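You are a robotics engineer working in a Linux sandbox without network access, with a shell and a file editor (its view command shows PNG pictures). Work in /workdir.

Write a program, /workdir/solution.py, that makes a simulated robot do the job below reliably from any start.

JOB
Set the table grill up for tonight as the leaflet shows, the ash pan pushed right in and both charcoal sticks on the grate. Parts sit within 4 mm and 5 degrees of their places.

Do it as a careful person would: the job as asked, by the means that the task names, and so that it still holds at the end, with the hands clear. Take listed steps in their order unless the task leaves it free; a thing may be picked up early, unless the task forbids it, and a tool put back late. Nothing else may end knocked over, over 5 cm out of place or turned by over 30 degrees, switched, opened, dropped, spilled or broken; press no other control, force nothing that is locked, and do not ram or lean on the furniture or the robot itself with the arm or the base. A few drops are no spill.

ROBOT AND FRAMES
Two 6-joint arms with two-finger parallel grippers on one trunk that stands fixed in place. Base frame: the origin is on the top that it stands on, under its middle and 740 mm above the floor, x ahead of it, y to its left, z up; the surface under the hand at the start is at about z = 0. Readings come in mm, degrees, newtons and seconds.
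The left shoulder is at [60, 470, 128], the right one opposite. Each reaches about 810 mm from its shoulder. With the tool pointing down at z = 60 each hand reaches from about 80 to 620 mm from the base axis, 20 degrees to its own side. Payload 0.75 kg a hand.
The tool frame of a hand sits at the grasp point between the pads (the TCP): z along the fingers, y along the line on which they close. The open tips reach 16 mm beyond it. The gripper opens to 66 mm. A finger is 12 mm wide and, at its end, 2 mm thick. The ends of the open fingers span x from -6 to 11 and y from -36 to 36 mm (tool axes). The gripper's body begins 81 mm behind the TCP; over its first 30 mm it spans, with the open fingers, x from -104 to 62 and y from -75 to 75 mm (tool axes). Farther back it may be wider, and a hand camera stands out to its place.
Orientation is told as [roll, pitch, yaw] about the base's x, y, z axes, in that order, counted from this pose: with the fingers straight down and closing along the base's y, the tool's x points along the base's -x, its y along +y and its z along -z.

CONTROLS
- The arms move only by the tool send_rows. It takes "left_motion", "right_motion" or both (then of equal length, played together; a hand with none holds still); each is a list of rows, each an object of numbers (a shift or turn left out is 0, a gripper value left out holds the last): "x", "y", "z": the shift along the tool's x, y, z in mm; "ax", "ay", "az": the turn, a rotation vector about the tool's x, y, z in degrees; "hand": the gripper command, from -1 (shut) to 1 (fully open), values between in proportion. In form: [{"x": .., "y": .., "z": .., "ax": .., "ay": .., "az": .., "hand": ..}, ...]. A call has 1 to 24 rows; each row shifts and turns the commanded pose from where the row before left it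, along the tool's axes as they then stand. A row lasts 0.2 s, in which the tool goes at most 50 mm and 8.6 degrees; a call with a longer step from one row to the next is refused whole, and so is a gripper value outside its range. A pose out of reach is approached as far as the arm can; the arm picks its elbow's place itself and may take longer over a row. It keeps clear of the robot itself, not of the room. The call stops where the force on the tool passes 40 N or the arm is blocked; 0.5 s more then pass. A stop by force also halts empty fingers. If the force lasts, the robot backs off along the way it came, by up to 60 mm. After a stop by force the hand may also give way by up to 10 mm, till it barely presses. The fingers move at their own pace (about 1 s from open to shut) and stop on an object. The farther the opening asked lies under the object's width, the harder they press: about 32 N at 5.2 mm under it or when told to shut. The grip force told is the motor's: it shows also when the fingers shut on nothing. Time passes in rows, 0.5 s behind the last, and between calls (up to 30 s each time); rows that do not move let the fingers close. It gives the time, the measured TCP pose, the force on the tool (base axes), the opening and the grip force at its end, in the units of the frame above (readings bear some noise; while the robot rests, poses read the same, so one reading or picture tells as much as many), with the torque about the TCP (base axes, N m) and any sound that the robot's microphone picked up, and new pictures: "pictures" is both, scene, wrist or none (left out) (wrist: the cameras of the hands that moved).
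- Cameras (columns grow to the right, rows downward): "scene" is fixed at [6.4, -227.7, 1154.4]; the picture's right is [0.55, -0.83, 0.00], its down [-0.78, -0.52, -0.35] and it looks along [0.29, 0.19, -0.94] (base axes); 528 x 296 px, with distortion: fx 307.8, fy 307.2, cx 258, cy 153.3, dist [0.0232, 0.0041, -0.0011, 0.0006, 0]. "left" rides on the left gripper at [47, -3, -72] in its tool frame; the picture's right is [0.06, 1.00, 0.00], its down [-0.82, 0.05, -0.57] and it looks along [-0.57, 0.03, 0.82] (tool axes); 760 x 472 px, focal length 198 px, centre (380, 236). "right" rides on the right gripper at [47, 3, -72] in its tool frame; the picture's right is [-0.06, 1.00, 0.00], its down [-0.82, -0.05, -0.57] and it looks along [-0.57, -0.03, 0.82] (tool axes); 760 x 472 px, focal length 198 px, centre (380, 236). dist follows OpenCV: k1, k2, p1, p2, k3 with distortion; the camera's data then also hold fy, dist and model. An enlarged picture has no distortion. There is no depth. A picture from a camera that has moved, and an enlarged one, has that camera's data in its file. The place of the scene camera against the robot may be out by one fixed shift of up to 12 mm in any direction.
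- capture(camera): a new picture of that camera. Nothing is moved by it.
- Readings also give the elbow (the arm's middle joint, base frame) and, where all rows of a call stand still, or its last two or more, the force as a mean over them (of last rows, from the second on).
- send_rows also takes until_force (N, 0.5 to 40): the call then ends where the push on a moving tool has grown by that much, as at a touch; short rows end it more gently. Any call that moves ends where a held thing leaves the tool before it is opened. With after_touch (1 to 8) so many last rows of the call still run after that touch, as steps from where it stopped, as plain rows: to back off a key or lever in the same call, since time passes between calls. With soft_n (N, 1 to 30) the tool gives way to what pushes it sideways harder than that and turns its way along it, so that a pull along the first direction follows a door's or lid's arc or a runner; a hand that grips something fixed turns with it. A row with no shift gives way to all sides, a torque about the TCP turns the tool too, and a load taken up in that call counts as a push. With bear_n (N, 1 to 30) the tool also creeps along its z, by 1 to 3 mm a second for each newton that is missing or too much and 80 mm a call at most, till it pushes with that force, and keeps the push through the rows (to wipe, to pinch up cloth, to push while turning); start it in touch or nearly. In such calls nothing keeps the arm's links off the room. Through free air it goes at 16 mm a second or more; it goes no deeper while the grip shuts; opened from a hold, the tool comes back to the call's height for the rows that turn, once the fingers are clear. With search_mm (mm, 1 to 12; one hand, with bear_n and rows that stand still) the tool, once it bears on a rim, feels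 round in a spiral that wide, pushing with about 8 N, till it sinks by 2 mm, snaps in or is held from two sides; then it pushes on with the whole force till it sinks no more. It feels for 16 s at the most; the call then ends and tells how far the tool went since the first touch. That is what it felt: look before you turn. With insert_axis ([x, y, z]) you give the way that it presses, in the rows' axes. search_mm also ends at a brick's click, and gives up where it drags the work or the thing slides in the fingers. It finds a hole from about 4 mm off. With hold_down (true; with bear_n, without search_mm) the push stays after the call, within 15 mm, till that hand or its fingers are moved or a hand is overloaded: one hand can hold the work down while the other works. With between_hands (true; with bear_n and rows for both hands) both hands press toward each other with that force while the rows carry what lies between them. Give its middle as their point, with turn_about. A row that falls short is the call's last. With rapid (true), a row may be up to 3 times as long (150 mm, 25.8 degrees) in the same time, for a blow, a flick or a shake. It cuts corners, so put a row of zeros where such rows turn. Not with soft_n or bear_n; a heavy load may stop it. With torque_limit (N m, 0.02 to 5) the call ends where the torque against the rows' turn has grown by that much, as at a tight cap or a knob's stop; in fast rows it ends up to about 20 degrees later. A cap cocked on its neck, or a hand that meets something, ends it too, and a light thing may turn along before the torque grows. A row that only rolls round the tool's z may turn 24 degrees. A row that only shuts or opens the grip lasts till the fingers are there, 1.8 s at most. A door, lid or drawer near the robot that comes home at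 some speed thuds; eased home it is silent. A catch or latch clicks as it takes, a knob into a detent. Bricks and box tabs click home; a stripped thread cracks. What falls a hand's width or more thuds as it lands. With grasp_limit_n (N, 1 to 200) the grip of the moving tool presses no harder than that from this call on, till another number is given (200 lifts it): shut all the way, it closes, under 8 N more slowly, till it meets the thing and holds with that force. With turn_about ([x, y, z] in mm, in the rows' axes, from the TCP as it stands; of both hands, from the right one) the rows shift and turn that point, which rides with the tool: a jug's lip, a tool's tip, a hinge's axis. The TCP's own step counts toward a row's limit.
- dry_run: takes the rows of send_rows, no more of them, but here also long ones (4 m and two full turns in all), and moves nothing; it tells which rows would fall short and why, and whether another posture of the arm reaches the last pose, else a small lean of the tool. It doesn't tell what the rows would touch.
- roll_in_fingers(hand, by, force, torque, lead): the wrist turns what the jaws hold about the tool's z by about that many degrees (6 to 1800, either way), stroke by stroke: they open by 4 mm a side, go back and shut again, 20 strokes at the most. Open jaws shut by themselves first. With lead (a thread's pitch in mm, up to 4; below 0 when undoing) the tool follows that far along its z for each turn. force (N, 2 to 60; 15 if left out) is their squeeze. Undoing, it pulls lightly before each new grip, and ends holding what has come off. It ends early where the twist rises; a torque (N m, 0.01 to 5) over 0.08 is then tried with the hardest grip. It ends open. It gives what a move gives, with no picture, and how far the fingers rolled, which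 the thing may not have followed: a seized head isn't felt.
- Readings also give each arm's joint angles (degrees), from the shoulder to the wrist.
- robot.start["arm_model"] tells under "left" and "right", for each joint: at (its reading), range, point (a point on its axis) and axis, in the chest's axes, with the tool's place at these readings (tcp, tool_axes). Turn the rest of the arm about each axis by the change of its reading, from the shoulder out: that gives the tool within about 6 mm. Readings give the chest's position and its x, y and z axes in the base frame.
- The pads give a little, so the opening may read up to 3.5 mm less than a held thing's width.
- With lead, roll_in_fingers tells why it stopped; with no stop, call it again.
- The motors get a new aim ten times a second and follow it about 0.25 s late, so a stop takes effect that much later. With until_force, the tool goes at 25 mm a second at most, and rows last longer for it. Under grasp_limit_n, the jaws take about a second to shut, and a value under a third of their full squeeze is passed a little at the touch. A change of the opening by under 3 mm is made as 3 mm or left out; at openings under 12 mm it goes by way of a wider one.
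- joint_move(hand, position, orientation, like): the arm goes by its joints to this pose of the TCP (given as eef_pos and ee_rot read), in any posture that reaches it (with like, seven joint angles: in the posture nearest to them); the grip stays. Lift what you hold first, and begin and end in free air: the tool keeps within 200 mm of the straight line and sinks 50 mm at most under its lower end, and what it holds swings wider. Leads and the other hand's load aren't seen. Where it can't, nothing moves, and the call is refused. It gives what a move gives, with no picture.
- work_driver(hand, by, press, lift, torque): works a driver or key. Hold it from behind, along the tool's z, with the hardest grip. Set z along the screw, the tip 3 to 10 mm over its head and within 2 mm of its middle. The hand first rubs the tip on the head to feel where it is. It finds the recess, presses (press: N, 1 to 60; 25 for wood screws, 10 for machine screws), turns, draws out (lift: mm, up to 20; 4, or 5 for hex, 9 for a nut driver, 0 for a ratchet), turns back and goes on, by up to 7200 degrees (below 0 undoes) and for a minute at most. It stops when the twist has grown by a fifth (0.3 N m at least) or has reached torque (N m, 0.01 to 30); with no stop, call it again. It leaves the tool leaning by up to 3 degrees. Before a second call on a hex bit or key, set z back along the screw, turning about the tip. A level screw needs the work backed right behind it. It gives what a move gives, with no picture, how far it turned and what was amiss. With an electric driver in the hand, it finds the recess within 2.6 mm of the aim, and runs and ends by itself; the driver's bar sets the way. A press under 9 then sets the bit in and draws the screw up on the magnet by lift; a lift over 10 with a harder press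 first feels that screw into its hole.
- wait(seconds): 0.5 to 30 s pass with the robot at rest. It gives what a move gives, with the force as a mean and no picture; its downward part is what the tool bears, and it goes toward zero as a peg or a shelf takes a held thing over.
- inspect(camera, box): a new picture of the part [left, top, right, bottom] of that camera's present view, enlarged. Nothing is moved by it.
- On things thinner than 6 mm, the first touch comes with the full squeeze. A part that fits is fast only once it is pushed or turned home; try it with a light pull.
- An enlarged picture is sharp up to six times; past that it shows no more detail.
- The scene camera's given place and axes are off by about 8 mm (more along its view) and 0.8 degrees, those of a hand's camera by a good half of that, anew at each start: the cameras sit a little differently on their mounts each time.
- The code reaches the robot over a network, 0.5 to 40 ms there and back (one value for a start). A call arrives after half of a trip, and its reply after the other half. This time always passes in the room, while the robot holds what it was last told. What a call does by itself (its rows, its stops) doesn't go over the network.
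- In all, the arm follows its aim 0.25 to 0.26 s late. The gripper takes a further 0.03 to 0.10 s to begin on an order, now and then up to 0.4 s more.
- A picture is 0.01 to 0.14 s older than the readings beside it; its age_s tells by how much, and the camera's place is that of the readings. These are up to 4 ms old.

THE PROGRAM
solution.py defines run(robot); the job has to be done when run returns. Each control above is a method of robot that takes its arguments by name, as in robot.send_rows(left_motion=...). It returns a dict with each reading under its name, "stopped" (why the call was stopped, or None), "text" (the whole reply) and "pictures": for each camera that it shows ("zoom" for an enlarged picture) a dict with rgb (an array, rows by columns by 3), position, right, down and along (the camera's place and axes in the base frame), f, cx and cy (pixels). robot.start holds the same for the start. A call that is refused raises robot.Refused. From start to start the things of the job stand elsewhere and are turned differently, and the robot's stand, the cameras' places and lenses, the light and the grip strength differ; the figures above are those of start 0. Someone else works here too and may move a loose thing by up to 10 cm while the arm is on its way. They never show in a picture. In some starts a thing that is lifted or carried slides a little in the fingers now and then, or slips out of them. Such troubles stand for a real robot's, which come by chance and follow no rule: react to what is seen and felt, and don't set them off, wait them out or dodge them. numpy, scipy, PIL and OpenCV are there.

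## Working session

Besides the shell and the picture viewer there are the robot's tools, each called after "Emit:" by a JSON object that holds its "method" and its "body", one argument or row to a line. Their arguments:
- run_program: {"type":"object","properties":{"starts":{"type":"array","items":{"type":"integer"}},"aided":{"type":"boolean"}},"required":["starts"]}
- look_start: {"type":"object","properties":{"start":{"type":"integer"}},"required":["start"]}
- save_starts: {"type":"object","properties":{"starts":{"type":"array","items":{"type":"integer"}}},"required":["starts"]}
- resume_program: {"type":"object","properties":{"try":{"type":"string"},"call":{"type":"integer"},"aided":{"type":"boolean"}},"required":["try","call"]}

Start 0 reads:
time: 0.0
left_eef_pos: [282.5, 213.5, 301.8]
left_ee_rot: [0.6, 0.5, -0.1]
left_ft_force: [0.6, -0.9, -0.8]
left_ft_torque: [0.05, -0.04, 0.0]
left_gripper_width: 66.1
left_gripper_force: 0.1
left_joint angles: [49.1, -1.6, 0.0, 77.7, 0.0, 104.7, 48.9]
left_elbow: [94.0, 431.0, 429.9]
right_eef_pos: [346.1, -68.8, 259.4]
right_ee_rot: [-0.7, 0.5, 0.2]
right_ft_force: [-0.9, -1.7, -1.6]
right_ft_torque: [0.0, 0.01, 0.06]
right_gripper_width: 66.1
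right_gripper_force: 0.0
right_joint angles: [54.5, 35.1, 0.0, 31.3, 0.0, 114.5, 54.2]
right_elbow: [188.0, -289.9, 338.9]
chest position: [-0.0, -0.0, 128.0]
chest axes: [[1.0, -0.0002, 0.0], [0.0002, 1.0, 0.0], [0.0, 0.0, 1.0]]
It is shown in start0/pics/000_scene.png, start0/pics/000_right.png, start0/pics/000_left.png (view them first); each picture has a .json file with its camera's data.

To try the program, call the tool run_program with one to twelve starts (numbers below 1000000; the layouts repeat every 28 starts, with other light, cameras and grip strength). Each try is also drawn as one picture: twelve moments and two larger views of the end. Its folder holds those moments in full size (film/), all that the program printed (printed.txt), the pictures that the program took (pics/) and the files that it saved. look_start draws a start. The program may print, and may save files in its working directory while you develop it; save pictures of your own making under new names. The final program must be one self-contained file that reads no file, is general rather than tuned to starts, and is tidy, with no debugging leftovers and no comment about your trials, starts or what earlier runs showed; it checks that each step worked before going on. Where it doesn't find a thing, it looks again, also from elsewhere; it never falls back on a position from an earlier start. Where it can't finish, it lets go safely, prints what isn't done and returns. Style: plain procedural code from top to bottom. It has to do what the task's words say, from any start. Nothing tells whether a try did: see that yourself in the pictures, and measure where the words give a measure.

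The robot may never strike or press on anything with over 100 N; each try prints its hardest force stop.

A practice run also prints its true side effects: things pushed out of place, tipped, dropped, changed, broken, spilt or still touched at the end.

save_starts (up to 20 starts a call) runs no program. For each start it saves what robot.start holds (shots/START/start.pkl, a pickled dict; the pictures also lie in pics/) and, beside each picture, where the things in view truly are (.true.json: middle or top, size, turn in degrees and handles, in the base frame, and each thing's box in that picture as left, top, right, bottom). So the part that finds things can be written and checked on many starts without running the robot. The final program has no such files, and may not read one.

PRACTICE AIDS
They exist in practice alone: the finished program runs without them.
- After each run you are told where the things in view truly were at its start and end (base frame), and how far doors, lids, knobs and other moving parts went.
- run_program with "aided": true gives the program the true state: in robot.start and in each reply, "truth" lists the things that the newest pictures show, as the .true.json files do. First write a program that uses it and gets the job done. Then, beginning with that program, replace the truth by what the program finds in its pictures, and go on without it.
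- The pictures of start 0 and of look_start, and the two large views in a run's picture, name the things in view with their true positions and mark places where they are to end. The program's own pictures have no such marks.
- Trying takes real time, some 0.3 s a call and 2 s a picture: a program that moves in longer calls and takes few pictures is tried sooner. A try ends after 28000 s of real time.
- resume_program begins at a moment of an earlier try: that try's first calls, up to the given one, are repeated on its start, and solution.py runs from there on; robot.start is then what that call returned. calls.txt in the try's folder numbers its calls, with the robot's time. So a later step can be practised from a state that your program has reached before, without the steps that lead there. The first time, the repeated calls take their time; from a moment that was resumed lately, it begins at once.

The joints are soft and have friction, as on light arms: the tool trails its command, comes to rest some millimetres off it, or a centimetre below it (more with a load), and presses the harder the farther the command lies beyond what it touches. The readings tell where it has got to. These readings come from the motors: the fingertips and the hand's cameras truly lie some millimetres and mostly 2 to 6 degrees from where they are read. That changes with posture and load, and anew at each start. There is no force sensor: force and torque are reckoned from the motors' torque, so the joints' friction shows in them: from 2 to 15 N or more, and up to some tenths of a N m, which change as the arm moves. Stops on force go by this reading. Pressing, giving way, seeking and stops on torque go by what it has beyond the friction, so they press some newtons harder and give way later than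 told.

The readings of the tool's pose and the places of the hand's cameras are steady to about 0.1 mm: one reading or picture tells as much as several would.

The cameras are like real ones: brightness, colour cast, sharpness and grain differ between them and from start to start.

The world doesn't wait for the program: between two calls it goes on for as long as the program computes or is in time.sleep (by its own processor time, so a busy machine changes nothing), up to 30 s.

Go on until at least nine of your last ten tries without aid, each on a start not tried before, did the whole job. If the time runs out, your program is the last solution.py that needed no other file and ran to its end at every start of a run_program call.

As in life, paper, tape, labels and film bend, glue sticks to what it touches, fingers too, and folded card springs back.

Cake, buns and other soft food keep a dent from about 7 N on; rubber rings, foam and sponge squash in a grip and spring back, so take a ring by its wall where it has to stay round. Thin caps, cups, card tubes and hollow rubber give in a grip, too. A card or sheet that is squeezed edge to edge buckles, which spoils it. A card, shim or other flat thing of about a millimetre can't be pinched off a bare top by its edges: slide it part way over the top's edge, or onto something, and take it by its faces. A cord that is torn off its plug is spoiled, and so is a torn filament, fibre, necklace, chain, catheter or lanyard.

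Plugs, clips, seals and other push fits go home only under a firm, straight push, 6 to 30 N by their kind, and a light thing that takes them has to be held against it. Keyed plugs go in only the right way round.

```bash
cd /workdir; ls -laR . | head -50; cat start0/pics/*.json; nproc; free -g; python3 -V
```

```text
.:
total 16
drwxr-xr-x  4 agent agent 4096 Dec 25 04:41 .
drwxr-xr-x 22 root  root  4096 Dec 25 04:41 ..
drwxr-xr-x  2 agent agent 4096 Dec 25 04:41 pics
drwxr-xr-x  3 agent agent 4096 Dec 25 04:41 start0

./pics:
total 8
drwxr-xr-x 2 agent agent 4096 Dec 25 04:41 .
drwxr-xr-x 4 agent agent 4096 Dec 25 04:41 ..

./start0:
total 12
drwxr-xr-x 3 agent agent 4096 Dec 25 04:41 .
drwxr-xr-x 4 agent agent 4096 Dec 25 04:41 ..
drwxr-xr-x 2 agent agent 4096 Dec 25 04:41 pics

./start0/pics:
total 1260
drwxr-xr-x 2 agent agent   4096 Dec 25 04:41 .
drwxr-xr-x 3 agent agent   4096 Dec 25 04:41 ..
-rw-r--r-- 1 agent agent    194 Jan  1  1970 000_left.json
-rw-r--r-- 1 agent agent 586236 Jan  1  1970 000_left.png
-rw-r--r-- 1 agent agent    197 Jan  1  1970 000_right.json
-rw-r--r-- 1 agent agent 431339 Jan  1  1970 000_right.png
-rw-r--r-- 1 agent agent    270 Jan  1  1970 000_scene.json
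-rw-r--r-- 1 agent agent 242453 Jan  1  1970 000_scene.png
{"position": [236.6, 210.1, 373.8], "right": [-0.0573, 0.9983, 0.0108], "down": [0.8224, 0.0411, 0.5675], "along": [0.5661, 0.0415, -0.8233], "f": 198.2, "cx": 380.0, "cy": 236.0, "age_s": 0.02}{"position": [298.4, -64.6, 331.7], "right": [0.0559, 0.9984, -0.0138], "down": [0.8225, -0.0382, 0.5675], "along": [0.5661, -0.0431, -0.8233], "f": 198.2, "cx": 380.0, "cy": 236.0, "age_s": 0.038}{"position": [6.4, -227.7, 1154.4], "right": [0.5544, -0.8322, 0.0], "down": [-0.7805, -0.52, -0.347], "along": [0.2888, 0.1924, -0.9379], "f": 307.8, "cx": 258.0, "cy": 153.3, "fy": 307.2, "dist": [0.0232, 0.0041, -0.0011, 0.0006, 0], "model": "radial", "age_s": 0.032}2
               total        used        free      shared  buff/cache   available
Mem:               3           0           3           0           0           3
Swap:              0           0           0
Python 3.13.15
```

View /workdir/start0/pics/000_scene.png

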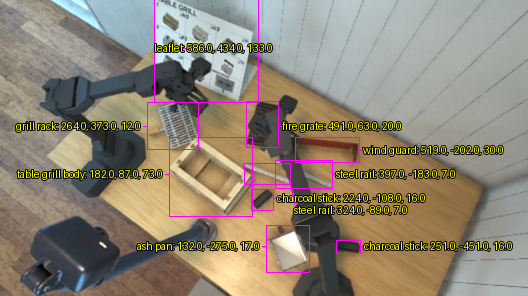

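View /workdir/start0/pics/000_right.png

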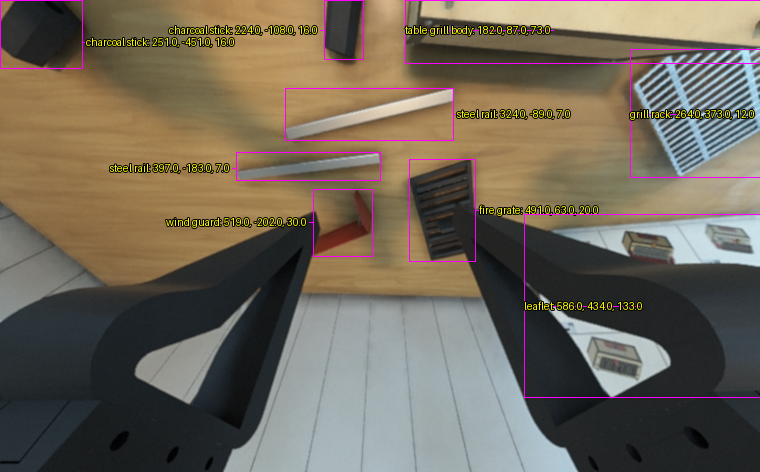

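View /workdir/start0/pics/000_left.png

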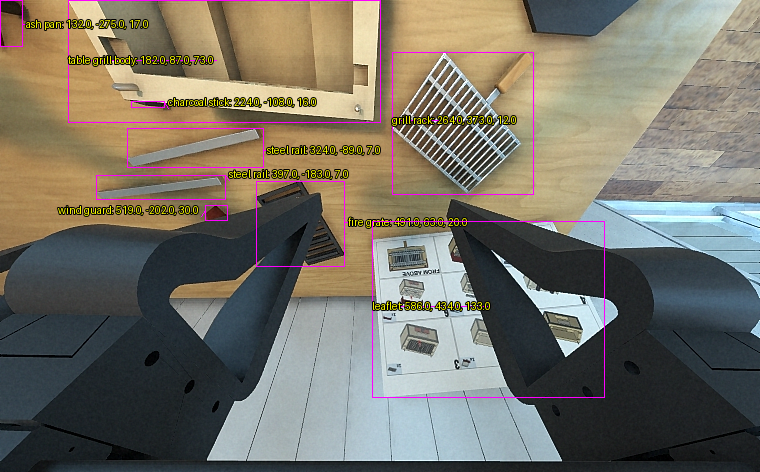

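Emit:
{"method": "save_starts", "body": {
  "starts": [0,1,2,3,4,5,6,7,8,9,10,11,12,13,14,15,16,17,18,19]
}}

```text
shots/0: start.pkl, pics/000_scene.true.json, pics/000_right.true.json, pics/000_left.true.json
shots/1: start.pkl, pics/000_scene.true.json, pics/000_right.true.json, pics/000_left.true.json
shots/2: start.pkl, pics/000_scene.true.json, pics/000_right.true.json, pics/000_left.true.json
shots/3: start.pkl, pics/000_scene.true.json, pics/000_right.true.json, pics/000_left.true.json
shots/4: start.pkl, pics/000_scene.true.json, pics/000_right.true.json, pics/000_left.true.json
shots/5: start.pkl, pics/000_scene.true.json, pics/000_right.true.json, pics/000_left.true.json
shots/6: start.pkl, pics/000_scene.true.json, pics/000_right.true.json, pics/000_left.true.json
shots/7: start.pkl, pics/000_scene.true.json, pics/000_right.true.json, pics/000_left.true.json
shots/8: start.pkl, pics/000_scene.true.json, pics/000_right.true.json, pics/000_left.true.json
shots/9: start.pkl, pics/000_scene.true.json, pics/000_right.true.json, pics/000_left.true.json
shots/10: start.pkl, pics/000_scene.true.json, pics/000_right.true.json, pics/000_left.true.json
shots/11: start.pkl, pics/000_scene.true.json, pics/000_right.true.json, pics/000_left.true.json
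shots/12: start.pkl, pics/000_scene.true.json, pics/000_right.true.json, pics/000_left.true.json
shots/13: start.pkl, pics/000_scene.true.json, pics/000_right.true.json, pics/000_left.true.json
shots/14: start.pkl, pics/000_scene.true.json, pics/000_right.true.json, pics/000_left.true.json
shots/15: start.pkl, pics/000_scene.true.json, pics/000_right.true.json, pics/000_left.true.json
shots/16: start.pkl, pics/000_scene.true.json, pics/000_right.true.json, pics/000_left.true.json
shots/17: start.pkl, pics/000_scene.true.json, pics/000_right.true.json, pics/000_left.true.json
shots/18: start.pkl, pics/000_scene.true.json, pics/000_right.true.json, pics/000_left.true.json
shots/19: start.pkl, pics/000_scene.true.json, pics/000_right.true.json, pics/000_left.true.json
```

Emit:
{"method": "look_start", "body": {
  "start": 1
}}

```text
time: 0.0
left_eef_pos: [308.9, 172.2, 289.6]
left_ee_rot: [0.6, 0.5, -0.2]
left_ft_force: [-0.2, -0.8, 0.3]
left_ft_torque: [0.03, 0.0, -0.01]
left_gripper_width: 66.1
left_gripper_force: 0.1
left_joint angles: [50.1, 7.8, 0.0, 68.3, 0.0, 104.7, 49.9]
left_elbow: [124.0, 394.0, 417.1]
right_eef_pos: [370.0, -660.1, 247.7]
right_ee_rot: [0.8, 1.5, -0.2]
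right_ft_force: [0.4, -0.9, 0.0]
right_ft_torque: [-0.02, -0.04, -0.01]
right_gripper_width: 66.1
right_gripper_force: 0.0
right_joint angles: [-31.4, 2.1, 0.0, 83.8, -0.2, 95.9, -31.2]
right_elbow: [119.9, -507.1, 426.1]
chest position: [-0.1, -0.0, 127.9]
chest axes: [[1.0, 0.0, 0.0], [0.0, 1.0, 0.0], [0.0, 0.0, 1.0]]
pictures: runs/002_start1/pics/000_scene.png, runs/002_start1/pics/000_right.png, runs/002_start1/pics/000_left.png
```

```bash
cd /workdir; ls -R shots/0 runs; python3 -c "
import json
print(json.dumps(json.load(open('shots/0/pics/000_scene.true.json')),indent=None))
import pickle
d=pickle.load(open('shots/0/start.pkl','rb'))
for k,v in d.items():
    if k=='pictures':
        for c,p in v.items(): print(c,{a:(b if a!='rgb' else b.shape) for a,b in p.items()})
    else: print(k,v)
"; pip list 2>/dev/null
```

```text
runs:
002_start1

runs/002_start1:
pics

runs/002_start1/pics:
000_left.json
000_left.png
000_right.json
000_right.png
000_scene.json
000_scene.png

shots/0:
pics
start.pkl

shots/0/pics:
000_left.json
000_left.png
000_left.true.json
000_right.json
000_right.png
000_right.true.json
000_scene.json
000_scene.png
000_scene.true.json
{"time_s": 0.0, "things": [{"name": "table grill body", "centre": [182.0, 87.0, 73.0], "size": [250.0, 150.0, 146.0], "yaw": -92.0, "tilt": 0, "foot_top_z": [0.0, 146.0], "box": [169, 137, 252, 216]}, {"name": "ash pan", "centre": [132.0, -275.0, 17.0], "size": [120.0, 149.0, 34.0], "yaw": 145.0, "tilt": 0, "foot_top_z": [0.0, 34.0], "box": [266, 225, 309, 272]}, {"name": "fire grate", "centre": [491.0, 63.0, 20.0], "size": [200.0, 100.0, 40.0], "yaw": -159.0, "tilt": 0, "foot_top_z": [0.0, 40.0], "box": [246, 101, 278, 147]}, {"name": "charcoal stick", "centre": [224.0, -108.0, 16.0], "size": [36.0, 80.0, 31.0], "yaw":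 -104.0, "tilt": 0, "foot_top_z": [0.0, 31.0], "box": [251, 189, 273, 210]}, {"name": "steel rail", "centre": [324.0, -89.0, 7.0], "size": [232.0, 14.0, 14.0], "yaw": 103.0, "tilt": 0, "foot_top_z": [0.0, 14.0], "box": [244, 163, 290, 184]}, {"name": "charcoal stick", "centre": [251.0, -451.0, 16.0], "size": [36.0, 80.0, 31.0], "yaw": -154.0, "tilt": 0, "foot_top_z": [0.0, 31.0], "box": [336, 240, 360, 253]}, {"name": "steel rail", "centre": [397.0, -183.0, 7.0], "size": [232.0, 14.0, 14.0], "yaw": -82.0, "tilt": 0, "foot_top_z": [0.0, 14.0], "box": [275, 160, 332, 188]}, {"name": "wind guard", "centre": [519.0, -202.0, 30.0], "size": [247.0, 60.0, 60.0], "yaw": -63.0, "tilt": 0, "foot_top_z": [0.0, 60.0], "box": [295, 137, 359, 162]}, {"name": "grill rack", "centre": [264.0, 373.0, 12.0], "size": [197.0, 183.0, 24.0], "yaw": -124.0, "tilt": 0, "foot_top_z": [0.0, 24.0], "box": [147, 102, 198, 149]}, {"name": "leaflet", "centre": [586.0, 434.0, 133.0], "size": [420.0, 193.0, 265.0], "yaw": -82.0, "tilt": 0, "foot_top_z": [0.0, 265.0], "box": [154, -1, 258, 102]}]}
stopped None
text time: 0.0
left_eef_pos: [282.5, 213.5, 301.8]
left_ee_rot: [0.6, 0.5, -0.1]
left_ft_force: [0.6, -0.9, -0.8]
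left_ft_torque: [0.05, -0.04, 0.0]
left_gripper_width: 66.1
left_gripper_force: 0.1
left_joint angles: [49.1, -1.6, 0.0, 77.7, 0.0, 104.7, 48.9]
left_elbow: [94.0, 431.0, 429.9]
right_eef_pos: [346.1, -68.8, 259.4]
right_ee_rot: [-0.7, 0.5, 0.2]
right_ft_force: [-0.9, -1.7, -1.6]
right_ft_torque: [0.0, 0.01, 0.06]
right_gripper_width: 66.1
right_gripper_force: 0.0
right_joint angles: [54.5, 35.1, 0.0, 31.3, 0.0, 114.5, 54.2]
right_elbow: [188.0, -289.9, 338.9]
chest position: [-0.0, -0.0, 128.0]
chest axes: [[1.0, -0.0002, 0.0], [0.0002, 1.0, 0.0], [0.0, 0.0, 1.0]]
time 0.0
left_eef_pos [282.5, 213.5, 301.8]
left_ee_rot [0.6, 0.5, -0.1]
left_ft_force [0.6, -0.9, -0.8]
left_ft_torque [0.05, -0.04, 0.0]
left_gripper_width 66.1
left_gripper_force 0.1
left_joint angles [49.1, -1.6, 0.0, 77.7, 0.0, 104.7, 48.9]
left_elbow [94.0, 431.0, 429.9]
right_eef_pos [346.1, -68.8, 259.4]
right_ee_rot [-0.7, 0.5, 0.2]
right_ft_force [-0.9, -1.7, -1.6]
right_ft_torque [0.0, 0.01, 0.06]
right_gripper_width 66.1
right_gripper_force 0.0
right_joint angles [54.5, 35.1, 0.0, 31.3, 0.0, 114.5, 54.2]
right_elbow [188.0, -289.9, 338.9]
chest position [-0.0, -0.0, 128.0]
chest axes [[1.0, -0.0002, 0.0], [0.0002, 1.0, 0.0], [0.0, 0.0, 1.0]]
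scene {'position': array([   6.4, -227.7, 1154.4]), 'right': array([ 0.5544, -0.8322,  0.    ]), 'down': array([-0.7805, -0.52  , -0.347 ]), 'along': array([ 0.2888,  0.1924, -0.9379]), 'f': 307.8, 'cx': 258.0, 'cy': 153.3, 'fy': 307.2, 'dist': array([ 0.0232,  0.0041, -0.0011,  0.0006,  0.    ]), 'model': 'radial', 'age_s': 0.032, 'rgb': (296, 528, 3)}
right {'position': array([298.4, -64.6, 331.7]), 'right': array([ 0.0559,  0.9984, -0.0138]), 'down': array([ 0.8225, -0.0382,  0.5675]), 'along': array([ 0.5661, -0.0431, -0.8233]), 'f': 198.2, 'cx': 380.0, 'cy': 236.0, 'age_s': 0.038, 'rgb': (472, 760, 3)}
left {'position': array([236.6, 210.1, 373.8]), 'right': array([-0.0573,  0.9983,  0.0108]), 'down': array([0.8224, 0.0411, 0.5675]), 'along': array([ 0.5661,  0.0415, -0.8233]), 'f': 198.2, 'cx': 380.0, 'cy': 236.0, 'age_s': 0.02, 'rgb': (472, 760, 3)}
arm_model {'left': {'at': [49.07, -1.61, 0.0, 77.71, 0.04, 104.72, 48.9], 'range': [[-175.0, 175.0], [-104.0, 70.0], [0.0, 0.0], [2.0, 178.0], [-175.0, 175.0], [-105.0, 126.0], [-175.0, 175.0]], 'point': [[60.0, 470.0, -48.0], [60.0, 470.0, 0.0], [60.0, 470.0, 0.0], [93.5, 431.4, 301.6], [220.7, 284.7, 349.6], [284.3, 211.4, 373.7], [283.2, 212.5, 268.9]], 'axis': [[0.0, 0.0, -1.0], [0.7555, 0.6552, 0.0], [0.0, 0.0, 0.0], [0.7555, 0.6552, 0.0], [-0.636, 0.7333, -0.2402], [0.7556, 0.6551, -0.0007], [0.0099, -0.0103, 0.9999]], 'slides': [False, False, False, False, False, False, False], 'tcp': [282.4, 213.5, 173.9], 'tool_axes': [[-1.0, 0.0022, 0.0091], [0.0023, 0.9999, 0.0103], [-0.0091, 0.0103, -0.9999]]}, 'right': {'at': [54.51, 35.1, 0.0, 31.33, 0.04, 114.52, 54.24], 'range': [[-175.0, 175.0], [-104.0, 70.0], [0.0, 0.0], [2.0, 178.0], [-175.0, 175.0], [-105.0, 126.0], [-175.0, 175.0]], 'point': [[60.0, -470.0, -48.0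], [60.0, -470.0, 0.0], [60.0, -470.0, 0.0], [188.4, -289.9, 211.2], [294.9, -140.6, 291.2], [348.1, -66.0, 331.2], [347.0, -67.4, 226.5]], 'axis': [[0.0, 0.0, 1.0], [-0.8142, 0.5806, 0.0], [0.0, 0.0, 0.0], [-0.8142, 0.5806, 0.0], [0.5321, 0.7463, 0.3999], [-0.8144, 0.5803, 0.0006], [-0.0101, -0.013, -0.9999]], 'slides': [False, False, False, False, False, False, False], 'tcp': [346.1, -68.6, 131.5], 'tool_axes': [[-0.9999, -0.0042, 0.0093], [-0.0043, 0.9999, -0.013], [-0.0093, -0.013, -0.9999]]}}
```

View /workdir/runs/002_start1/pics/000_scene.png

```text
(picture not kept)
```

Emit:
{"method": "save_starts", "body": {
  "starts": [20,21,22,23,24,25,26,27,28,29,30,31,32,33,34,35,36,37,38,39]
}}

```text
shots/20: start.pkl, pics/000_scene.true.json, pics/000_right.true.json, pics/000_left.true.json
shots/21: start.pkl, pics/000_scene.true.json, pics/000_right.true.json, pics/000_left.true.json
shots/22: start.pkl, pics/000_scene.true.json, pics/000_right.true.json, pics/000_left.true.json
shots/23: start.pkl, pics/000_scene.true.json, pics/000_right.true.json, pics/000_left.true.json
shots/24: start.pkl, pics/000_scene.true.json, pics/000_right.true.json, pics/000_left.true.json
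shots/25: start.pkl, pics/000_scene.true.json, pics/000_right.true.json, pics/000_left.true.json
shots/26: start.pkl, pics/000_scene.true.json, pics/000_right.true.json, pics/000_left.true.json
shots/27: start.pkl, pics/000_scene.true.json, pics/000_right.true.json, pics/000_left.true.json
shots/28: start.pkl, pics/000_scene.true.json, pics/000_right.true.json, pics/000_left.true.json
shots/29: start.pkl, pics/000_scene.true.json, pics/000_right.true.json, pics/000_left.true.json
shots/30: start.pkl, pics/000_scene.true.json, pics/000_right.true.json, pics/000_left.true.json
shots/31: start.pkl, pics/000_scene.true.json, pics/000_right.true.json, pics/000_left.true.json
shots/32: start.pkl, pics/000_scene.true.json, pics/000_right.true.json, pics/000_left.true.json
shots/33: start.pkl, pics/000_scene.true.json, pics/000_right.true.json, pics/000_left.true.json
shots/34: start.pkl, pics/000_scene.true.json, pics/000_right.true.json, pics/000_left.true.json
shots/35: start.pkl, pics/000_scene.true.json, pics/000_right.true.json, pics/000_left.true.json
shots/36: start.pkl, pics/000_scene.true.json, pics/000_right.true.json, pics/000_left.true.json
shots/37: start.pkl, pics/000_scene.true.json, pics/000_right.true.json, pics/000_left.true.json
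shots/38: start.pkl, pics/000_scene.true.json, pics/000_right.true.json, pics/000_left.true.json
shots/39: start.pkl, pics/000_scene.true.json, pics/000_right.true.json, pics/000_left.true.json
```

```bash
cd /workdir; cat > lst.py <<'E'
import json,pickle,sys
for s in range(40):
    t=json.load(open(f'shots/{s}/pics/000_scene.true.json'))
    d=pickle.load(open(f'shots/{s}/start.pkl','rb'))
    p=d['pictures']['scene']
    print(s,'cam',p['position'],p['along'],p['f'],p['rgb'].shape,'L',d['left_eef_pos'],'R',d['right_eef_pos'], d['arm_model']['left']['point'][1], d['pictures']['left']['f'],d['pictures']['left']['rgb'].shape)
    print('    ',' | '.join(f"{x['name'][:9]} {x['centre'][0]:.0f},{x['centre'][1]:.0f} y{x['yaw']:.0f}" for x in sorted(t['things'],key=lambda x:x['name'])))
E
python3 lst.py; python3 -c "
import json,collections
S=collections.defaultdict(set)
for s in range(40):
    t=json.load(open(f'shots/{s}/pics/000_scene.true.json'))
    for x in t['things']: S[x['name']].add((tuple(x['size']),x['tilt'],tuple(x['foot_top_z']),tuple(k for k in x if k not in('name','centre','size','yaw','tilt','foot_top_z','box'))))
for k,v in S.items(): print(k,v)
"; python3 -c "
import numpy,scipy,cv2,PIL;print(numpy.__version__,scipy.__version__,cv2.__version__,PIL.__version__)"; ls $(python3 -c "import numpy,os;print(os.path.dirname(numpy.__file__))")/..
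```

```text
0 cam [   6.4 -227.7 1154.4] [ 0.2888  0.1924 -0.9379] 307.8 (296, 528, 3) L [282.5, 213.5, 301.8] R [346.1, -68.8, 259.4] [60.0, 470.0, 0.0] 198.2 (472, 760, 3)
     ash pan 132,-275 y145 | charcoal  224,-108 y-104 | charcoal  251,-451 y-154 | fire grat 491,63 y-159 | grill rac 264,373 y-124 | leaflet 586,434 y-82 | steel rai 324,-89 y103 | steel rai 397,-183 y-82 | table gri 182,87 y-92 | wind guar 519,-202 y-63
1 cam [  11.3  177.8 1234.9] [ 0.3113 -0.0533 -0.9488] 368.3 (296, 528, 3) L [308.9, 172.2, 289.6] R [370.0, -660.1, 247.7] [60.0, 470.0, 0.0] 198.2 (472, 760, 3)
     ash pan 290,-291 y-87 | charcoal  224,-182 y-82 | charcoal  342,-460 y118 | fire grat 505,283 y-89 | grill rac 305,361 y151 | steel rai 521,30 y149 | steel rai 419,-244 y-102 | table gri 241,20 y122 | wind guar 623,-246 y-119
2 cam [-148.7 -122.5 1456.7] [ 0.3695  0.0114 -0.9292] 403.7 (296, 528, 3) L [331.2, 120.2, 260.7] R [310.6, -167.2, 282.1] [60.0, 470.0, 0.0] 198.2 (472, 760, 3)
     ash pan 300,-395 y-98 | charcoal  194,-217 y-89 | charcoal  239,-608 y66 | fire grat 471,225 y-85 | grill rac 205,206 y-58 | leaflet 655,257 y-92 | steel rai 332,-77 y-99 | steel rai 650,-376 y-130 | table gri 556,-102 y30 | wind guar 500,-408 y-88
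3 cam [-209.7  -61.6 1464.1] [ 0.3717  0.0688 -0.9258] 403.7 (296, 528, 3) L [304.9, 286.0, 315.5] R [345.8, -72.3, 259.1] [60.0, 470.0, 0.0] 198.2 (472, 760, 3)
     ash pan 171,-251 y-100 | charcoal  279,-132 y99 | charcoal  271,-432 y22 | fire grat 462,334 y-93 | grill rac 277,346 y-5 | leaflet 629,430 y-90 | steel rai 258,26 y-55 | steel rai 415,-267 y-86 | table gri 499,115 y177 | wind guar 552,-189 y-78
4 cam [  62.3 -206.4 1136.7] [ 0.3224  0.0938 -0.9419] 401.7 (296, 528, 3) L [285.7, 37.2, 259.6] R [346.8, -233.1, 261.2] [60.0, 470.0, 0.0] 198.2 (472, 760, 3)
     ash pan 279,-402 y-92 | charcoal  315,-250 y-123 | charcoal  318,-574 y-3 | fire grat 475,243 y80 | grill rac 232,101 y-49 | steel rai 394,-324 y-94 | steel rai 452,-419 y85 | table gri 578,-90 y152 | wind guar 563,-388 y-75
5 cam [-95.1 672.1 813.4] [ 0.4478 -0.5631 -0.6946] 390.1 (296, 528, 3) L [346.2, 65.1, 259.1] R [337.2, -246.9, 261.5] [60.0, 470.0, 0.0] 198.2 (472, 760, 3)
     ash pan 239,-341 y-87 | charcoal  181,-207 y-68 | charcoal  260,-477 y48 | fire grat 454,255 y-86 | grill rac 210,252 y-70 | leaflet 629,330 y-90 | steel rai 357,-375 y-92 | steel rai 396,-368 y-93 | table gri 297,-35 y-28 | wind guar 493,-325 y-102
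6 cam [141.2 604.1 929.2] [ 0.1855 -0.5559 -0.8103] 384.0 (296, 528, 3) L [307.0, 174.8, 260.6] R [267.7, -107.9, 298.2] [60.0, 470.0, 0.0] 198.2 (472, 760, 3)
     ash pan 117,-298 y-103 | charcoal  275,-195 y-111 | charcoal  439,-429 y111 | fire grat 465,270 y-92 | grill rac 242,278 y-173 | leaflet 667,283 y-90 | steel rai 369,-244 y102 | steel rai 480,-159 y-64 | table gri 213,34 y155 | wind guar 617,-254 y-96
7 cam [  12.7 -280.4 1135.3] [ 0.3292  0.1902 -0.9249] 331.6 (296, 528, 3) L [272.2, 96.4, 293.1] R [297.1, -190.3, 260.7] [60.0, 470.0, 0.0] 198.2 (472, 760, 3)
     ash pan 227,-344 y-99 | charcoal  138,-191 y-88 | charcoal  228,-548 y0 | fire grat 458,288 y92 | grill rac 212,283 y-79 | steel rai 356,-334 y-92 | steel rai 428,-341 y-91 | table gri 391,-74 y-11 | wind guar 533,-355 y-112
8 cam [-282.1  119.2 1489.1] [ 0.3414 -0.0211 -0.9397] 403.7 (296, 528, 3) L [313.1, 162.9, 260.6] R [337.4, -102.9, 259.6] [60.0, 470.0, 0.0] 198.2 (472, 760, 3)
     ash pan -34,-232 y19 | charcoal  153,-139 y-116 | charcoal  223,-444 y102 | fire grat 412,292 y-90 | grill rac 240,276 y179 | leaflet 575,396 y-90 | steel rai 259,-159 y-88 | steel rai 367,-280 y-96 | table gri 409,6 y117 | wind guar 466,-292 y-80
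9 cam [-782.3 1047.1 1099.2] [ 0.6405 -0.5321 -0.5537] 403.7 (296, 528, 3) L [333.7, 114.6, 259.8] R [337.3, -246.2, 261.5] [60.0, 470.0, 0.0] 198.2 (472, 760, 3)
     ash pan 236,-346 y-97 | charcoal  194,-226 y-102 | charcoal  342,-579 y-35 | fire grat 482,264 y-73 | grill rac 134,201 y156 | leaflet 674,347 y-89 | steel rai 407,-361 y-88 | steel rai 469,-373 y-91 | table gri 514,-64 y25 | wind guar 586,-335 y-75
10 cam [   5.9  190.5 1124.4] [ 0.239  -0.0106 -0.971 ] 403.7 (296, 528, 3) L [330.3, 256.2, 260.0] R [348.1, -60.5, 258.6] [60.0, 470.0, 0.0] 198.2 (472, 760, 3)
     ash pan 190,-228 y-89 | charcoal  163,-32 y-78 | charcoal  62,-121 y15 | fire grat 352,437 y168 | grill rac 114,206 y-83 | leaflet 579,480 y-90 | steel rai 304,-214 y-83 | steel rai 416,-175 y-92 | table gri 344,89 y-86 | wind guar 532,-113 y-75
11 cam [  -5.6 -204.2 1204.9] [ 0.2696  0.0633 -0.9609] 329.9 (296, 528, 3) L [338.6, 100.1, 259.7] R [309.8, -168.8, 260.5] [60.0, 470.0, 0.0] 198.2 (472, 760, 3)
     ash pan 247,-336 y-99 | charcoal  437,-267 y5 | charcoal  404,-374 y-13 | fire grat 495,236 y-87 | grill rac 229,258 y9 | leaflet 679,280 y-90 | steel rai 162,-141 y127 | steel rai 281,-549 y-162 | table gri 389,-17 y179 | wind guar 576,-327 y-105
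12 cam [-177.  -295.5 1502.4] [ 0.3826  0.1389 -0.9134] 403.7 (296, 528, 3) L [325.5, 136.8, 259.6] R [265.6, -112.1, 284.6] [60.0, 470.0, 0.0] 198.2 (472, 760, 3)
     ash pan 275,-425 y-103 | charcoal  262,-291 y-132 | charcoal  375,-563 y173 | fire grat 501,206 y-89 | grill rac 199,208 y-77 | leaflet 673,317 y-91 | steel rai 556,-117 y62 | steel rai 415,-281 y-96 | table gri 243,-79 y127 | wind guar 543,-422 y-73
13 cam [-127.8  -94.1 1494.7] [ 0.3183  0.0741 -0.9451] 403.7 (296, 528, 3) L [344.5, 236.5, 260.5] R [274.1, -90.6, 301.6] [60.0, 470.0, 0.0] 198.2 (472, 760, 3)
     ash pan 249,-312 y-95 | charcoal  339,-140 y89 | charcoal  329,-441 y148 | fire grat 463,335 y-102 | grill rac 194,298 y165 | leaflet 669,416 y-88 | steel rai 426,-268 y-83 | steel rai 222,-36 y-79 | table gri 408,32 y-1 | wind guar 610,-250 y-66
14 cam [-188.  -560.   797.7] [ 0.5306  0.5596 -0.6366] 402.5 (296, 528, 3) L [302.3, 289.5, 336.7] R [300.7, -470.4, 325.1] [60.0, 470.0, 0.0] 198.2 (472, 760, 3)
     ash pan 213,-144 y-92 | charcoal  236,15 y-77 | charcoal  170,-320 y33 | fire grat 355,471 y-103 | grill rac 142,210 y-5 | steel rai 336,-152 y-96 | steel rai 612,99 y-146 | table gri 385,172 y-91 | wind guar 421,-122 y-91
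15 cam [-126.5  768.7 1223.2] [ 0.4254 -0.4976 -0.7559] 403.7 (296, 528, 3) L [316.0, 157.4, 260.7] R [281.0, -65.4, 280.2] [60.0, 470.0, 0.0] 198.2 (472, 760, 3)
     ash pan 261,-325 y76 | charcoal  276,-157 y-16 | charcoal  398,-464 y-107 | fire grat 490,305 y-82 | grill rac 278,341 y-22 | leaflet 675,375 y-90 | steel rai 396,-193 y-81 | steel rai 679,-293 y-84 | table gri 267,97 y-5 | wind guar 504,-231 y-107
16 cam [  76.    11.6 1171.2] [ 0.2896  0.0017 -0.9571] 365.7 (296, 528, 3) L [313.9, 162.1, 284.1] R [265.9, -112.4, 285.0] [60.0, 470.0, 0.0] 198.2 (472, 760, 3)
     ash pan 242,-286 y-70 | charcoal  259,-58 y-40 | charcoal  396,-518 y53 | fire grat 476,336 y-86 | grill rac 159,211 y98 | leaflet 669,354 y-89 | steel rai 681,-209 y99 | steel rai 388,-210 y-94 | table gri 470,16 y173 | wind guar 534,-310 y-93
17 cam [ -81.9 -291.7 1068.5] [ 0.424   0.3835 -0.8204] 337.8 (296, 528, 3) L [263.1, 325.8, 363.6] R [300.4, -470.5, 324.6] [60.0, 470.0, 0.0] 198.2 (472, 760, 3)
     ash pan 222,-98 y-77 | charcoal  253,16 y-87 | charcoal  432,-264 y-117 | fire grat 457,484 y-69 | grill rac 172,180 y-81 | steel rai 374,196 y-98 | steel rai 466,-52 y-86 | table gri 603,203 y-154 | wind guar 590,-95 y-88
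18 cam [  24.   -84.1 1210.7] [ 0.3112  0.1227 -0.9424] 335.0 (296, 528, 3) L [315.7, 397.5, 306.2] R [300.8, -470.4, 324.9] [60.0, 470.0, 0.0] 198.2 (472, 760, 3)
     ash pan 288,-119 y-92 | charcoal  155,155 y-95 | charcoal  104,-219 y171 | fire grat 482,482 y-78 | grill rac 272,537 y-116 | steel rai 403,-125 y-88 | steel rai 491,-196 y91 | table gri 429,213 y146 | wind guar 586,-83 y-74
19 cam [ -96.5  107.9 1489.4] [ 0.3233 -0.0787 -0.943 ] 403.7 (296, 528, 3) L [344.4, 75.9, 259.6] R [308.5, -171.3, 261.0] [60.0, 470.0, 0.0] 198.2 (472, 760, 3)
     ash pan 285,-424 y-88 | charcoal  279,-244 y144 | charcoal  527,-589 y-26 | fire grat 468,195 y-81 | grill rac 206,250 y-139 | leaflet 664,254 y-94 | steel rai 641,-284 y93 | steel rai 421,-371 y76 | table gri 389,-56 y-21 | wind guar 550,-349 y-89
20 cam [-390.3 1060.4 1359.1] [ 0.4345 -0.5714 -0.6962] 403.7 (296, 528, 3) L [331.3, 120.5, 259.2] R [256.5, -132.2, 302.0] [60.0, 470.0, 0.0] 198.2 (472, 760, 3)
     ash pan 222,-344 y-87 | charcoal  97,-119 y-78 | charcoal  263,-513 y145 | fire grat 438,233 y-97 | grill rac 225,243 y53 | leaflet 629,330 y-90 | steel rai 447,-319 y92 | steel rai 383,-369 y-78 | table gri 320,-54 y-6 | wind guar 580,-235 y-100
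21 cam [ -15.5 -133.4 1174.8] [ 0.2849  0.0409 -0.9577] 402.0 (296, 528, 3) L [338.0, 99.6, 259.6] R [312.3, -165.3, 260.6] [60.0, 470.0, 0.0] 198.2 (472, 760, 3)
     ash pan 260,-405 y-72 | charcoal  212,-205 y-90 | charcoal  377,-583 y-81 | fire grat 442,177 y-86 | grill rac 204,165 y47 | leaflet 627,287 y-90 | steel rai 223,-48 y-158 | steel rai 406,-397 y-86 | table gri 490,-132 y-168 | wind guar 539,-402 y-76
22 cam [-200.9 -589.8  718.4] [ 0.5411  0.5842 -0.6049] 342.4 (296, 528, 3) L [314.0, 276.4, 295.7] R [287.1, -29.9, 259.1] [60.0, 470.0, 0.0] 198.2 (472, 760, 3)
     ash pan 156,-202 y-104 | charcoal  110,31 y-125 | charcoal  343,-373 y148 | fire grat 397,370 y90 | grill rac 169,275 y-57 | leaflet 566,467 y-88 | steel rai 284,-175 y96 | steel rai 421,-172 y-87 | table gri 475,102 y83 | wind guar 515,-190 y-101
23 cam [  76.8 -133.2 1175.6] [ 0.224   0.054  -0.9731] 349.7 (296, 528, 3) L [308.3, 172.1, 260.7] R [329.0, -126.5, 260.2] [60.0, 470.0, 0.0] 198.2 (472, 760, 3)
     ash pan 240,-403 y-100 | charcoal  246,-281 y-68 | charcoal  200,-550 y14 | fire grat 481,227 y-87 | grill rac 222,281 y171 | leaflet 669,272 y-88 | steel rai 607,-118 y-37 | steel rai 413,-273 y-88 | table gri 220,-21 y23 | wind guar 626,-372 y-106
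24 cam [  52.5 -158.7 1206. ] [ 0.2221  0.0037 -0.975 ] 318.3 (296, 528, 3) L [286.0, 39.0, 259.4] R [346.5, -232.8, 260.9] [60.0, 470.0, 0.0] 198.2 (472, 760, 3)
     ash pan 274,-391 y-96 | charcoal  295,-221 y-95 | charcoal  469,-519 y-132 | fire grat 510,151 y-92 | grill rac 206,277 y-142 | steel rai 243,-608 y-169 | steel rai 648,-301 y120 | table gri 222,-29 y98 | wind guar 469,-304 y-76
25 cam [ -95.2  104.8 1237. ] [ 0.3071 -0.0207 -0.9514] 354.4 (296, 528, 3) L [246.8, 338.2, 365.9] R [300.9, -469.9, 325.2] [60.0, 470.0, 0.0] 198.2 (472, 760, 3)
     ash pan 194,-93 y-94 | charcoal  203,32 y-107 | charcoal  305,-283 y42 | fire grat 242,485 y96 | grill rac 92,216 y-33 | steel rai 414,-35 y-93 | steel rai 324,-95 y97 | table gri 438,214 y-170 | wind guar 508,-64 y-100
26 cam [-729.2 1408.2 1427.3] [ 0.513  -0.6183 -0.5954] 403.7 (296, 528, 3) L [343.1, 81.1, 259.7] R [327.2, -130.6, 260.4] [60.0, 470.0, 0.0] 198.2 (472, 760, 3)
     ash pan 274,-395 y-93 | charcoal  379,-270 y91 | charcoal  335,-501 y80 | fire grat 467,227 y-104 | grill rac 258,261 y-2 | leaflet 667,279 y-88 | steel rai 471,-385 y-88 | steel rai 611,-131 y112 | table gri 374,-89 y-28 | wind guar 545,-385 y-93
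27 cam [ -52.  -100.  1487.1] [ 0.3328  0.0171 -0.9428] 403.7 (296, 528, 3) L [334.1, 113.3, 260.0] R [310.6, -167.1, 260.6] [60.0, 470.0, 0.0] 198.2 (472, 760, 3)
     ash pan 290,-394 y-88 | charcoal  232,-191 y-69 | charcoal  202,-574 y82 | fire grat 501,235 y-88 | grill rac 296,266 y-140 | leaflet 679,280 y-90 | steel rai 426,-447 y-102 | steel rai 641,-245 y107 | table gri 395,-59 y-4 | wind guar 526,-409 y-94
28 cam [-373.1  803.1 1139.8] [ 0.52   -0.4713 -0.7124] 403.7 (296, 528, 3) L [297.2, 191.2, 260.9] R [348.6, -59.0, 261.8] [60.0, 470.0, 0.0] 198.2 (472, 760, 3)
     ash pan 132,-275 y145 | charcoal  224,-108 y-104 | charcoal  251,-451 y-154 | fire grat 491,63 y-159 | grill rac 264,373 y-124 | leaflet 586,434 y-82 | steel rai 324,-89 y103 | steel rai 397,-183 y-82 | table gri 182,87 y-92 | wind guar 519,-202 y-63
29 cam [-103.1  801.2 1299.8] [ 0.3466 -0.4663 -0.8139] 403.7 (296, 528, 3) L [295.7, 194.4, 293.7] R [369.9, -660.0, 247.6] [60.0, 470.0, 0.0] 198.2 (472, 760, 3)
     ash pan 289,-291 y-87 | charcoal  224,-182 y-82 | charcoal  342,-461 y118 | fire grat 505,283 y-89 | grill rac 305,361 y151 | steel rai 521,30 y149 | steel rai 419,-244 y-102 | table gri 241,20 y122 | wind guar 623,-246 y-119
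30 cam [  87.8   72.4 1154. ] [ 0.269  -0.1005 -0.9579] 292.6 (296, 528, 3) L [342.7, 82.9, 259.8] R [296.6, -191.9, 305.9] [60.0, 470.0, 0.0] 198.2 (472, 760, 3)
     ash pan 300,-395 y-98 | charcoal  194,-217 y-89 | charcoal  239,-608 y66 | fire grat 471,225 y-85 | grill rac 205,206 y-58 | leaflet 655,257 y-92 | steel rai 332,-77 y-99 | steel rai 650,-376 y-130 | table gri 556,-102 y30 | wind guar 500,-408 y-88
31 cam [-143.2  800.6 1254.4] [ 0.399  -0.483  -0.7794] 403.7 (296, 528, 3) L [362.8, 311.3, 260.9] R [287.6, -28.4, 258.9] [60.0, 470.0, 0.0] 198.2 (472, 760, 3)
     ash pan 171,-251 y-100 | charcoal  279,-132 y99 | charcoal  271,-432 y22 | fire grat 462,334 y-93 | grill rac 277,346 y-5 | leaflet 629,430 y-90 | steel rai 258,26 y-55 | steel rai 415,-267 y-86 | table gri 499,115 y177 | wind guar 552,-189 y-78
32 cam [ 26.7 477.7 931.6] [ 0.3818 -0.435  -0.8155] 311.5 (296, 528, 3) L [347.2, 63.3, 259.1] R [307.0, -175.0, 286.9] [60.0, 470.0, 0.0] 198.2 (472, 760, 3)
     ash pan 279,-402 y-92 | charcoal  315,-250 y-123 | charcoal  318,-574 y-3 | fire grat 475,243 y80 | grill rac 232,101 y-49 | leaflet 674,281 y-89 | steel rai 394,-324 y-94 | steel rai 452,-419 y85 | table gri 578,-90 y152 | wind guar 563,-388 y-75
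33 cam [  12.9   10.5 1165.4] [ 0.2673  0.0086 -0.9636] 403.7 (296, 528, 3) L [281.9, 58.7, 295.5] R [297.9, -189.9, 261.0] [60.0, 470.0, 0.0] 198.2 (472, 760, 3)
     ash pan 240,-341 y-87 | charcoal  181,-207 y-68 | charcoal  260,-477 y48 | fire grat 454,255 y-86 | grill rac 210,252 y-70 | steel rai 357,-375 y-92 | steel rai 396,-368 y-93 | table gri 297,-35 y-28 | wind guar 493,-325 y-102
34 cam [ -77.1 -444.   981. ] [ 0.3866  0.375  -0.8425] 293.6 (296, 528, 3) L [303.0, 182.1, 260.4] R [271.8, -97.2, 283.8] [60.0, 470.0, 0.0] 198.2 (472, 760, 3)
     ash pan 117,-298 y-103 | charcoal  275,-195 y-111 | charcoal  439,-429 y111 | fire grat 465,270 y-92 | grill rac 242,278 y-173 | leaflet 667,283 y-90 | steel rai 369,-244 y102 | steel rai 480,-159 y-64 | table gri 213,34 y155 | wind guar 617,-254 y-96
35 cam [-117.5  200.2 1461.6] [ 0.3193 -0.1259 -0.9393] 403.7 (296, 528, 3) L [337.6, 101.8, 259.6] R [297.9, -189.4, 260.8] [60.0, 470.0, 0.0] 198.2 (472, 760, 3)
     ash pan 227,-345 y-99 | charcoal  138,-191 y-88 | charcoal  228,-548 y0 | fire grat 458,288 y92 | grill rac 212,283 y-79 | leaflet 629,330 y-90 | steel rai 356,-334 y-92 | steel rai 428,-341 y-91 | table gri 391,-74 y-11 | wind guar 533,-355 y-112
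36 cam [-155.6  505.3 1042.9] [ 0.4166 -0.3603 -0.8347] 403.7 (296, 528, 3) L [302.9, 181.8, 260.7] R [325.6, -135.4, 260.3] [60.0, 470.0, 0.0] 198.2 (472, 760, 3)
     ash pan -35,-232 y19 | charcoal  153,-139 y-116 | charcoal  223,-444 y102 | fire grat 412,292 y-90 | grill rac 240,276 y179 | leaflet 576,396 y-90 | steel rai 259,-159 y-88 | steel rai 367,-281 y-96 | table gri 409,6 y117 | wind guar 466,-292 y-80
37 cam [-136.1 -237.1 1524. ] [ 0.3555  0.1019 -0.9291] 403.7 (296, 528, 3) L [342.0, 86.0, 259.5] R [295.0, -194.9, 312.3] [60.0, 470.0, 0.0] 198.2 (472, 760, 3)
     ash pan 236,-346 y-97 | charcoal  194,-226 y-102 | charcoal  342,-579 y-35 | fire grat 482,264 y-73 | grill rac 134,201 y156 | steel rai 407,-361 y-88 | steel rai 469,-373 y-91 | table gri 514,-64 y25 | wind guar 586,-335 y-75
38 cam [ -88.6 -559.8  734.2] [ 0.4281  0.6222 -0.6554] 319.2 (296, 528, 3) L [332.6, 253.2, 260.3] R [278.9, -74.4, 284.0] [60.0, 470.0, 0.0] 198.2 (472, 760, 3)
     ash pan 190,-228 y-89 | charcoal  163,-32 y-78 | charcoal  62,-121 y15 | fire grat 352,437 y168 | grill rac 114,206 y-83 | leaflet 579,480 y-90 | steel rai 304,-214 y-83 | steel rai 416,-175 y-92 | table gri 344,89 y-86 | wind guar 532,-113 y-75
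39 cam [-119.1  610.3  881. ] [ 0.4156 -0.5362 -0.7346] 396.1 (296, 528, 3) L [345.5, 71.0, 259.7] R [314.0, -161.5, 260.2] [60.0, 470.0, 0.0] 198.2 (472, 760, 3)
     ash pan 247,-336 y-99 | charcoal  437,-267 y5 | charcoal  404,-374 y-13 | fire grat 495,236 y-87 | grill rac 229,258 y9 | leaflet 679,280 y-90 | steel rai 162,-141 y127 | steel rai 281,-549 y-162 | table gri 389,-17 y179 | wind guar 576,-327 y-105
table grill body {((250.0, 150.0, 146.0), 0, (0.0, 146.0), ())}
ash pan {((120.0, 149.0, 34.0), 0, (0.0, 34.0), ())}
fire grate {((200.0, 100.0, 40.0), 0, (0.0, 40.0), ())}
charcoal stick {((36.0, 80.0, 31.0), 0, (0.0, 31.0), ())}
steel rail {((232.0, 14.0, 14.0), 0, (0.0, 14.0), ())}
wind guard {((247.0, 60.0, 60.0), 0, (0.0, 60.0), ())}
grill rack {((197.0, 183.0, 24.0), 0, (0.0, 24.0), ())}
leaflet {((420.0, 193.0, 265.0), 0, (0.0, 265.0), ())}
2.3.5 1.16.1 4.12.0 12.3.0
numpy
numpy-2.3.5.dist-info
numpy.libs
```

```bash
cd /workdir; mkdir -p dev; cat > dev/base.py <<'E'
import numpy as np, cv2
from scipy.spatial.transform import Rotation as Rot
R0 = np.diag([-1.0, 1.0, -1.0])
def rpy2R(rpy):
    return Rot.from_euler('xyz', rpy, degrees=True).as_matrix() @ R0
def R2rpy(R):
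    return Rot.from_matrix(R @ R0.T).as_euler('xyz', degrees=True)
def save(name, pic):
    cv2.imwrite(name + '.png', pic['rgb'][:, :, ::-1])
E
cat dev/base.py > solution.py; cat >> solution.py <<'E'
def run(robot):
    print([m for m in dir(robot) if not m.startswith('_')])
    r = robot.inspect(camera='scene', box=[60,35,230,140])
    print(r.keys(), r['text'])
    print({k:(v if k!='rgb' else v.shape) for k,v in r['pictures']['zoom'].items()})
    r = robot.joint_move(hand='left', position=[380,330,280], orientation=[0,-30,0])
    print(r['text'])
    r = robot.capture(camera='left')
    print(r['text'])
    r = robot.joint_move(hand='left', position=[470,330,200], orientation=[0,-75,0])
    print(r['text'])
    r = robot.capture(camera='left')
    print(r['text'])
    r = robot.inspect(camera='left', box=[180,0,580,250])
    print(r['text'])
E
```

```text
(no output)
```

Emit:
{"method": "run_program", "body": {
  "starts": [1],
  "aided": true
}}

```text
start 1: the program ran to its end; ended at 4 s after 6 calls; force stops 0; side effects: none; picture: runs/004_start1/film.png
truly, at the start (base frame, mm): table grill body middle [241.0, 20.0, 73.0], turned 122.0 degrees; ash pan middle [290.0, -291.0, 17.0], turned -87.0 degrees; fire grate middle [505.0, 283.0, 20.0], turned -89.0 degrees; charcoal stick middle [224.0, -182.0, 16.0], turned -82.0 degrees; steel rail middle [521.0, 30.0, 7.0], turned 149.0 degrees; charcoal stick middle [342.0, -460.0, 16.0], turned 118.0 degrees; steel rail middle [419.0, -244.0, 7.0], turned -102.0 degrees; wind guard middle [623.0, -246.0, 30.0], turned -119.0 degrees; grill rack middle [305.0, 361.0, 12.0], turned 151.0 degrees
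truly, at the end (base frame, mm): table grill body middle [241.0, 20.0, 73.0], turned 122.0 degrees; ash pan middle [290.0, -291.0, 17.0], turned -87.0 degrees; fire grate middle [505.0, 283.0, 20.0], turned -89.0 degrees; charcoal stick middle [224.0, -182.0, 16.0], turned -82.0 degrees; steel rail middle [521.0, 30.0, 7.0], turned 149.0 degrees; charcoal stick middle [342.0, -460.0, 16.0], turned 118.0 degrees; steel rail middle [419.0, -244.0, 7.0], turned -102.0 degrees; wind guard middle [623.0, -246.0, 30.0], turned -119.0 degrees; grill rack middle [305.0, 361.0, 12.0], turned 151.0 degrees; leaflet middle [675.0, 422.0, 133.0], turned -91.0 degrees
['Refused', 'start']
dict_keys(['stopped', 'text', '2.82 times; it has an f, cx and cy of its own', 'truth', 'pictures']) 2.82 times; it has an f, cx and cy of its own
{'position': array([  11.3,  177.8, 1234.9]), 'right': array([-0.1687, -0.9857,  0.    ]), 'down': array([-0.9352,  0.16  , -0.3159]), 'along': array([ 0.3113, -0.0533, -0.9488]), 'f': 1039.3, 'cx': 580.9, 'cy': 333.1, 'age_s': 0.028, 'rgb': (296, 528, 3)}
time: 1.5
left_eef_pos: [380.7, 327.0, 272.7]
left_ee_rot: [0.5, -28.4, 0.0]
left_ft_force: [7.0, -5.0, 4.2]
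left_ft_torque: [0.06, 0.25, 0.13]
left_gripper_width: 66.1
left_gripper_force: 0.1
left_joint angles: [32.6, -17.1, 0.0, 104.1, -16.3, 69.7, 35.2]
left_elbow: [34.0, 487.2, 432.0]
right_eef_pos: [370.0, -660.0, 247.6]
right_ee_rot: [0.8, 1.5, -0.2]
right_ft_force: [2.9, -1.3, 2.5]
right_ft_torque: [0.13, 0.04, 0.04]
right_gripper_width: 66.1
right_gripper_force: 0.0
right_joint angles: [-31.4, 2.1, 0.0, 83.8, -0.2, 95.9, -31.2]
right_elbow: [119.9, -507.1, 426.1]
chest position: [-0.1, -0.0, 127.9]
chest axes: [[1.0, 0.0, 0.0], [0.0, 1.0, 0.0], [0.0, 0.0, 1.0]]
taken
time: 4.3
left_eef_pos: [469.4, 329.0, 197.8]
left_ee_rot: [-0.5, -74.7, 0.1]
left_ft_force: [1.0, 0.4, 3.7]
left_ft_torque: [-0.07, 0.16, -0.26]
left_gripper_width: 66.1
left_gripper_force: 0.1
left_joint angles: [32.8, -7.5, 0.0, 135.0, 61.2, -36.2, -46.1]
left_elbow: [77.1, 458.9, 433.2]
right_eef_pos: [370.0, -660.0, 247.5]
right_ee_rot: [0.8, 1.5, -0.2]
right_ft_force: [2.1, -1.4, 0.7]
right_ft_torque: [0.09, 0.06, -0.01]
right_gripper_width: 66.1
right_gripper_force: 0.0
right_joint angles: [-31.4, 2.0, 0.0, 83.9, -0.2, 95.8, -31.2]
right_elbow: [119.9, -507.1, 426.1]
chest position: [-0.1, -0.0, 127.9]
chest axes: [[1.0, 0.0, 0.0], [0.0, 1.0, 0.0], [0.0, 0.0, 1.0]]
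taken
1.89 times; it has an f, cx and cy of its own
```

```bash
cd /workdir; ls -R runs/004_start1; cat runs/004_start1/calls.txt
```

```text
runs/004_start1:
calls.txt
film
film.png
pics
printed.txt
solution.py

runs/004_start1/film:
00_0s.png
01_0s.png
02_0s.png
03_0s.png
04_0s.png
05_0s.png
06_4s.png
07_4s.png
08_4s.png
09_4s.png
10_4s.png
11_4s.png

runs/004_start1/pics:
000_left.json
000_left.png
000_right.json
000_right.png
000_scene.json
000_scene.png
001_zoom.json
001_zoom.png
003_left.json
003_left.png
005_left.json
005_left.png
006_zoom.json
006_zoom.png
1 0.1 s inspect
2 1.5 s joint_move
3 1.5 s capture
4 4.3 s joint_move
5 4.3 s capture
6 4.4 s inspect
```

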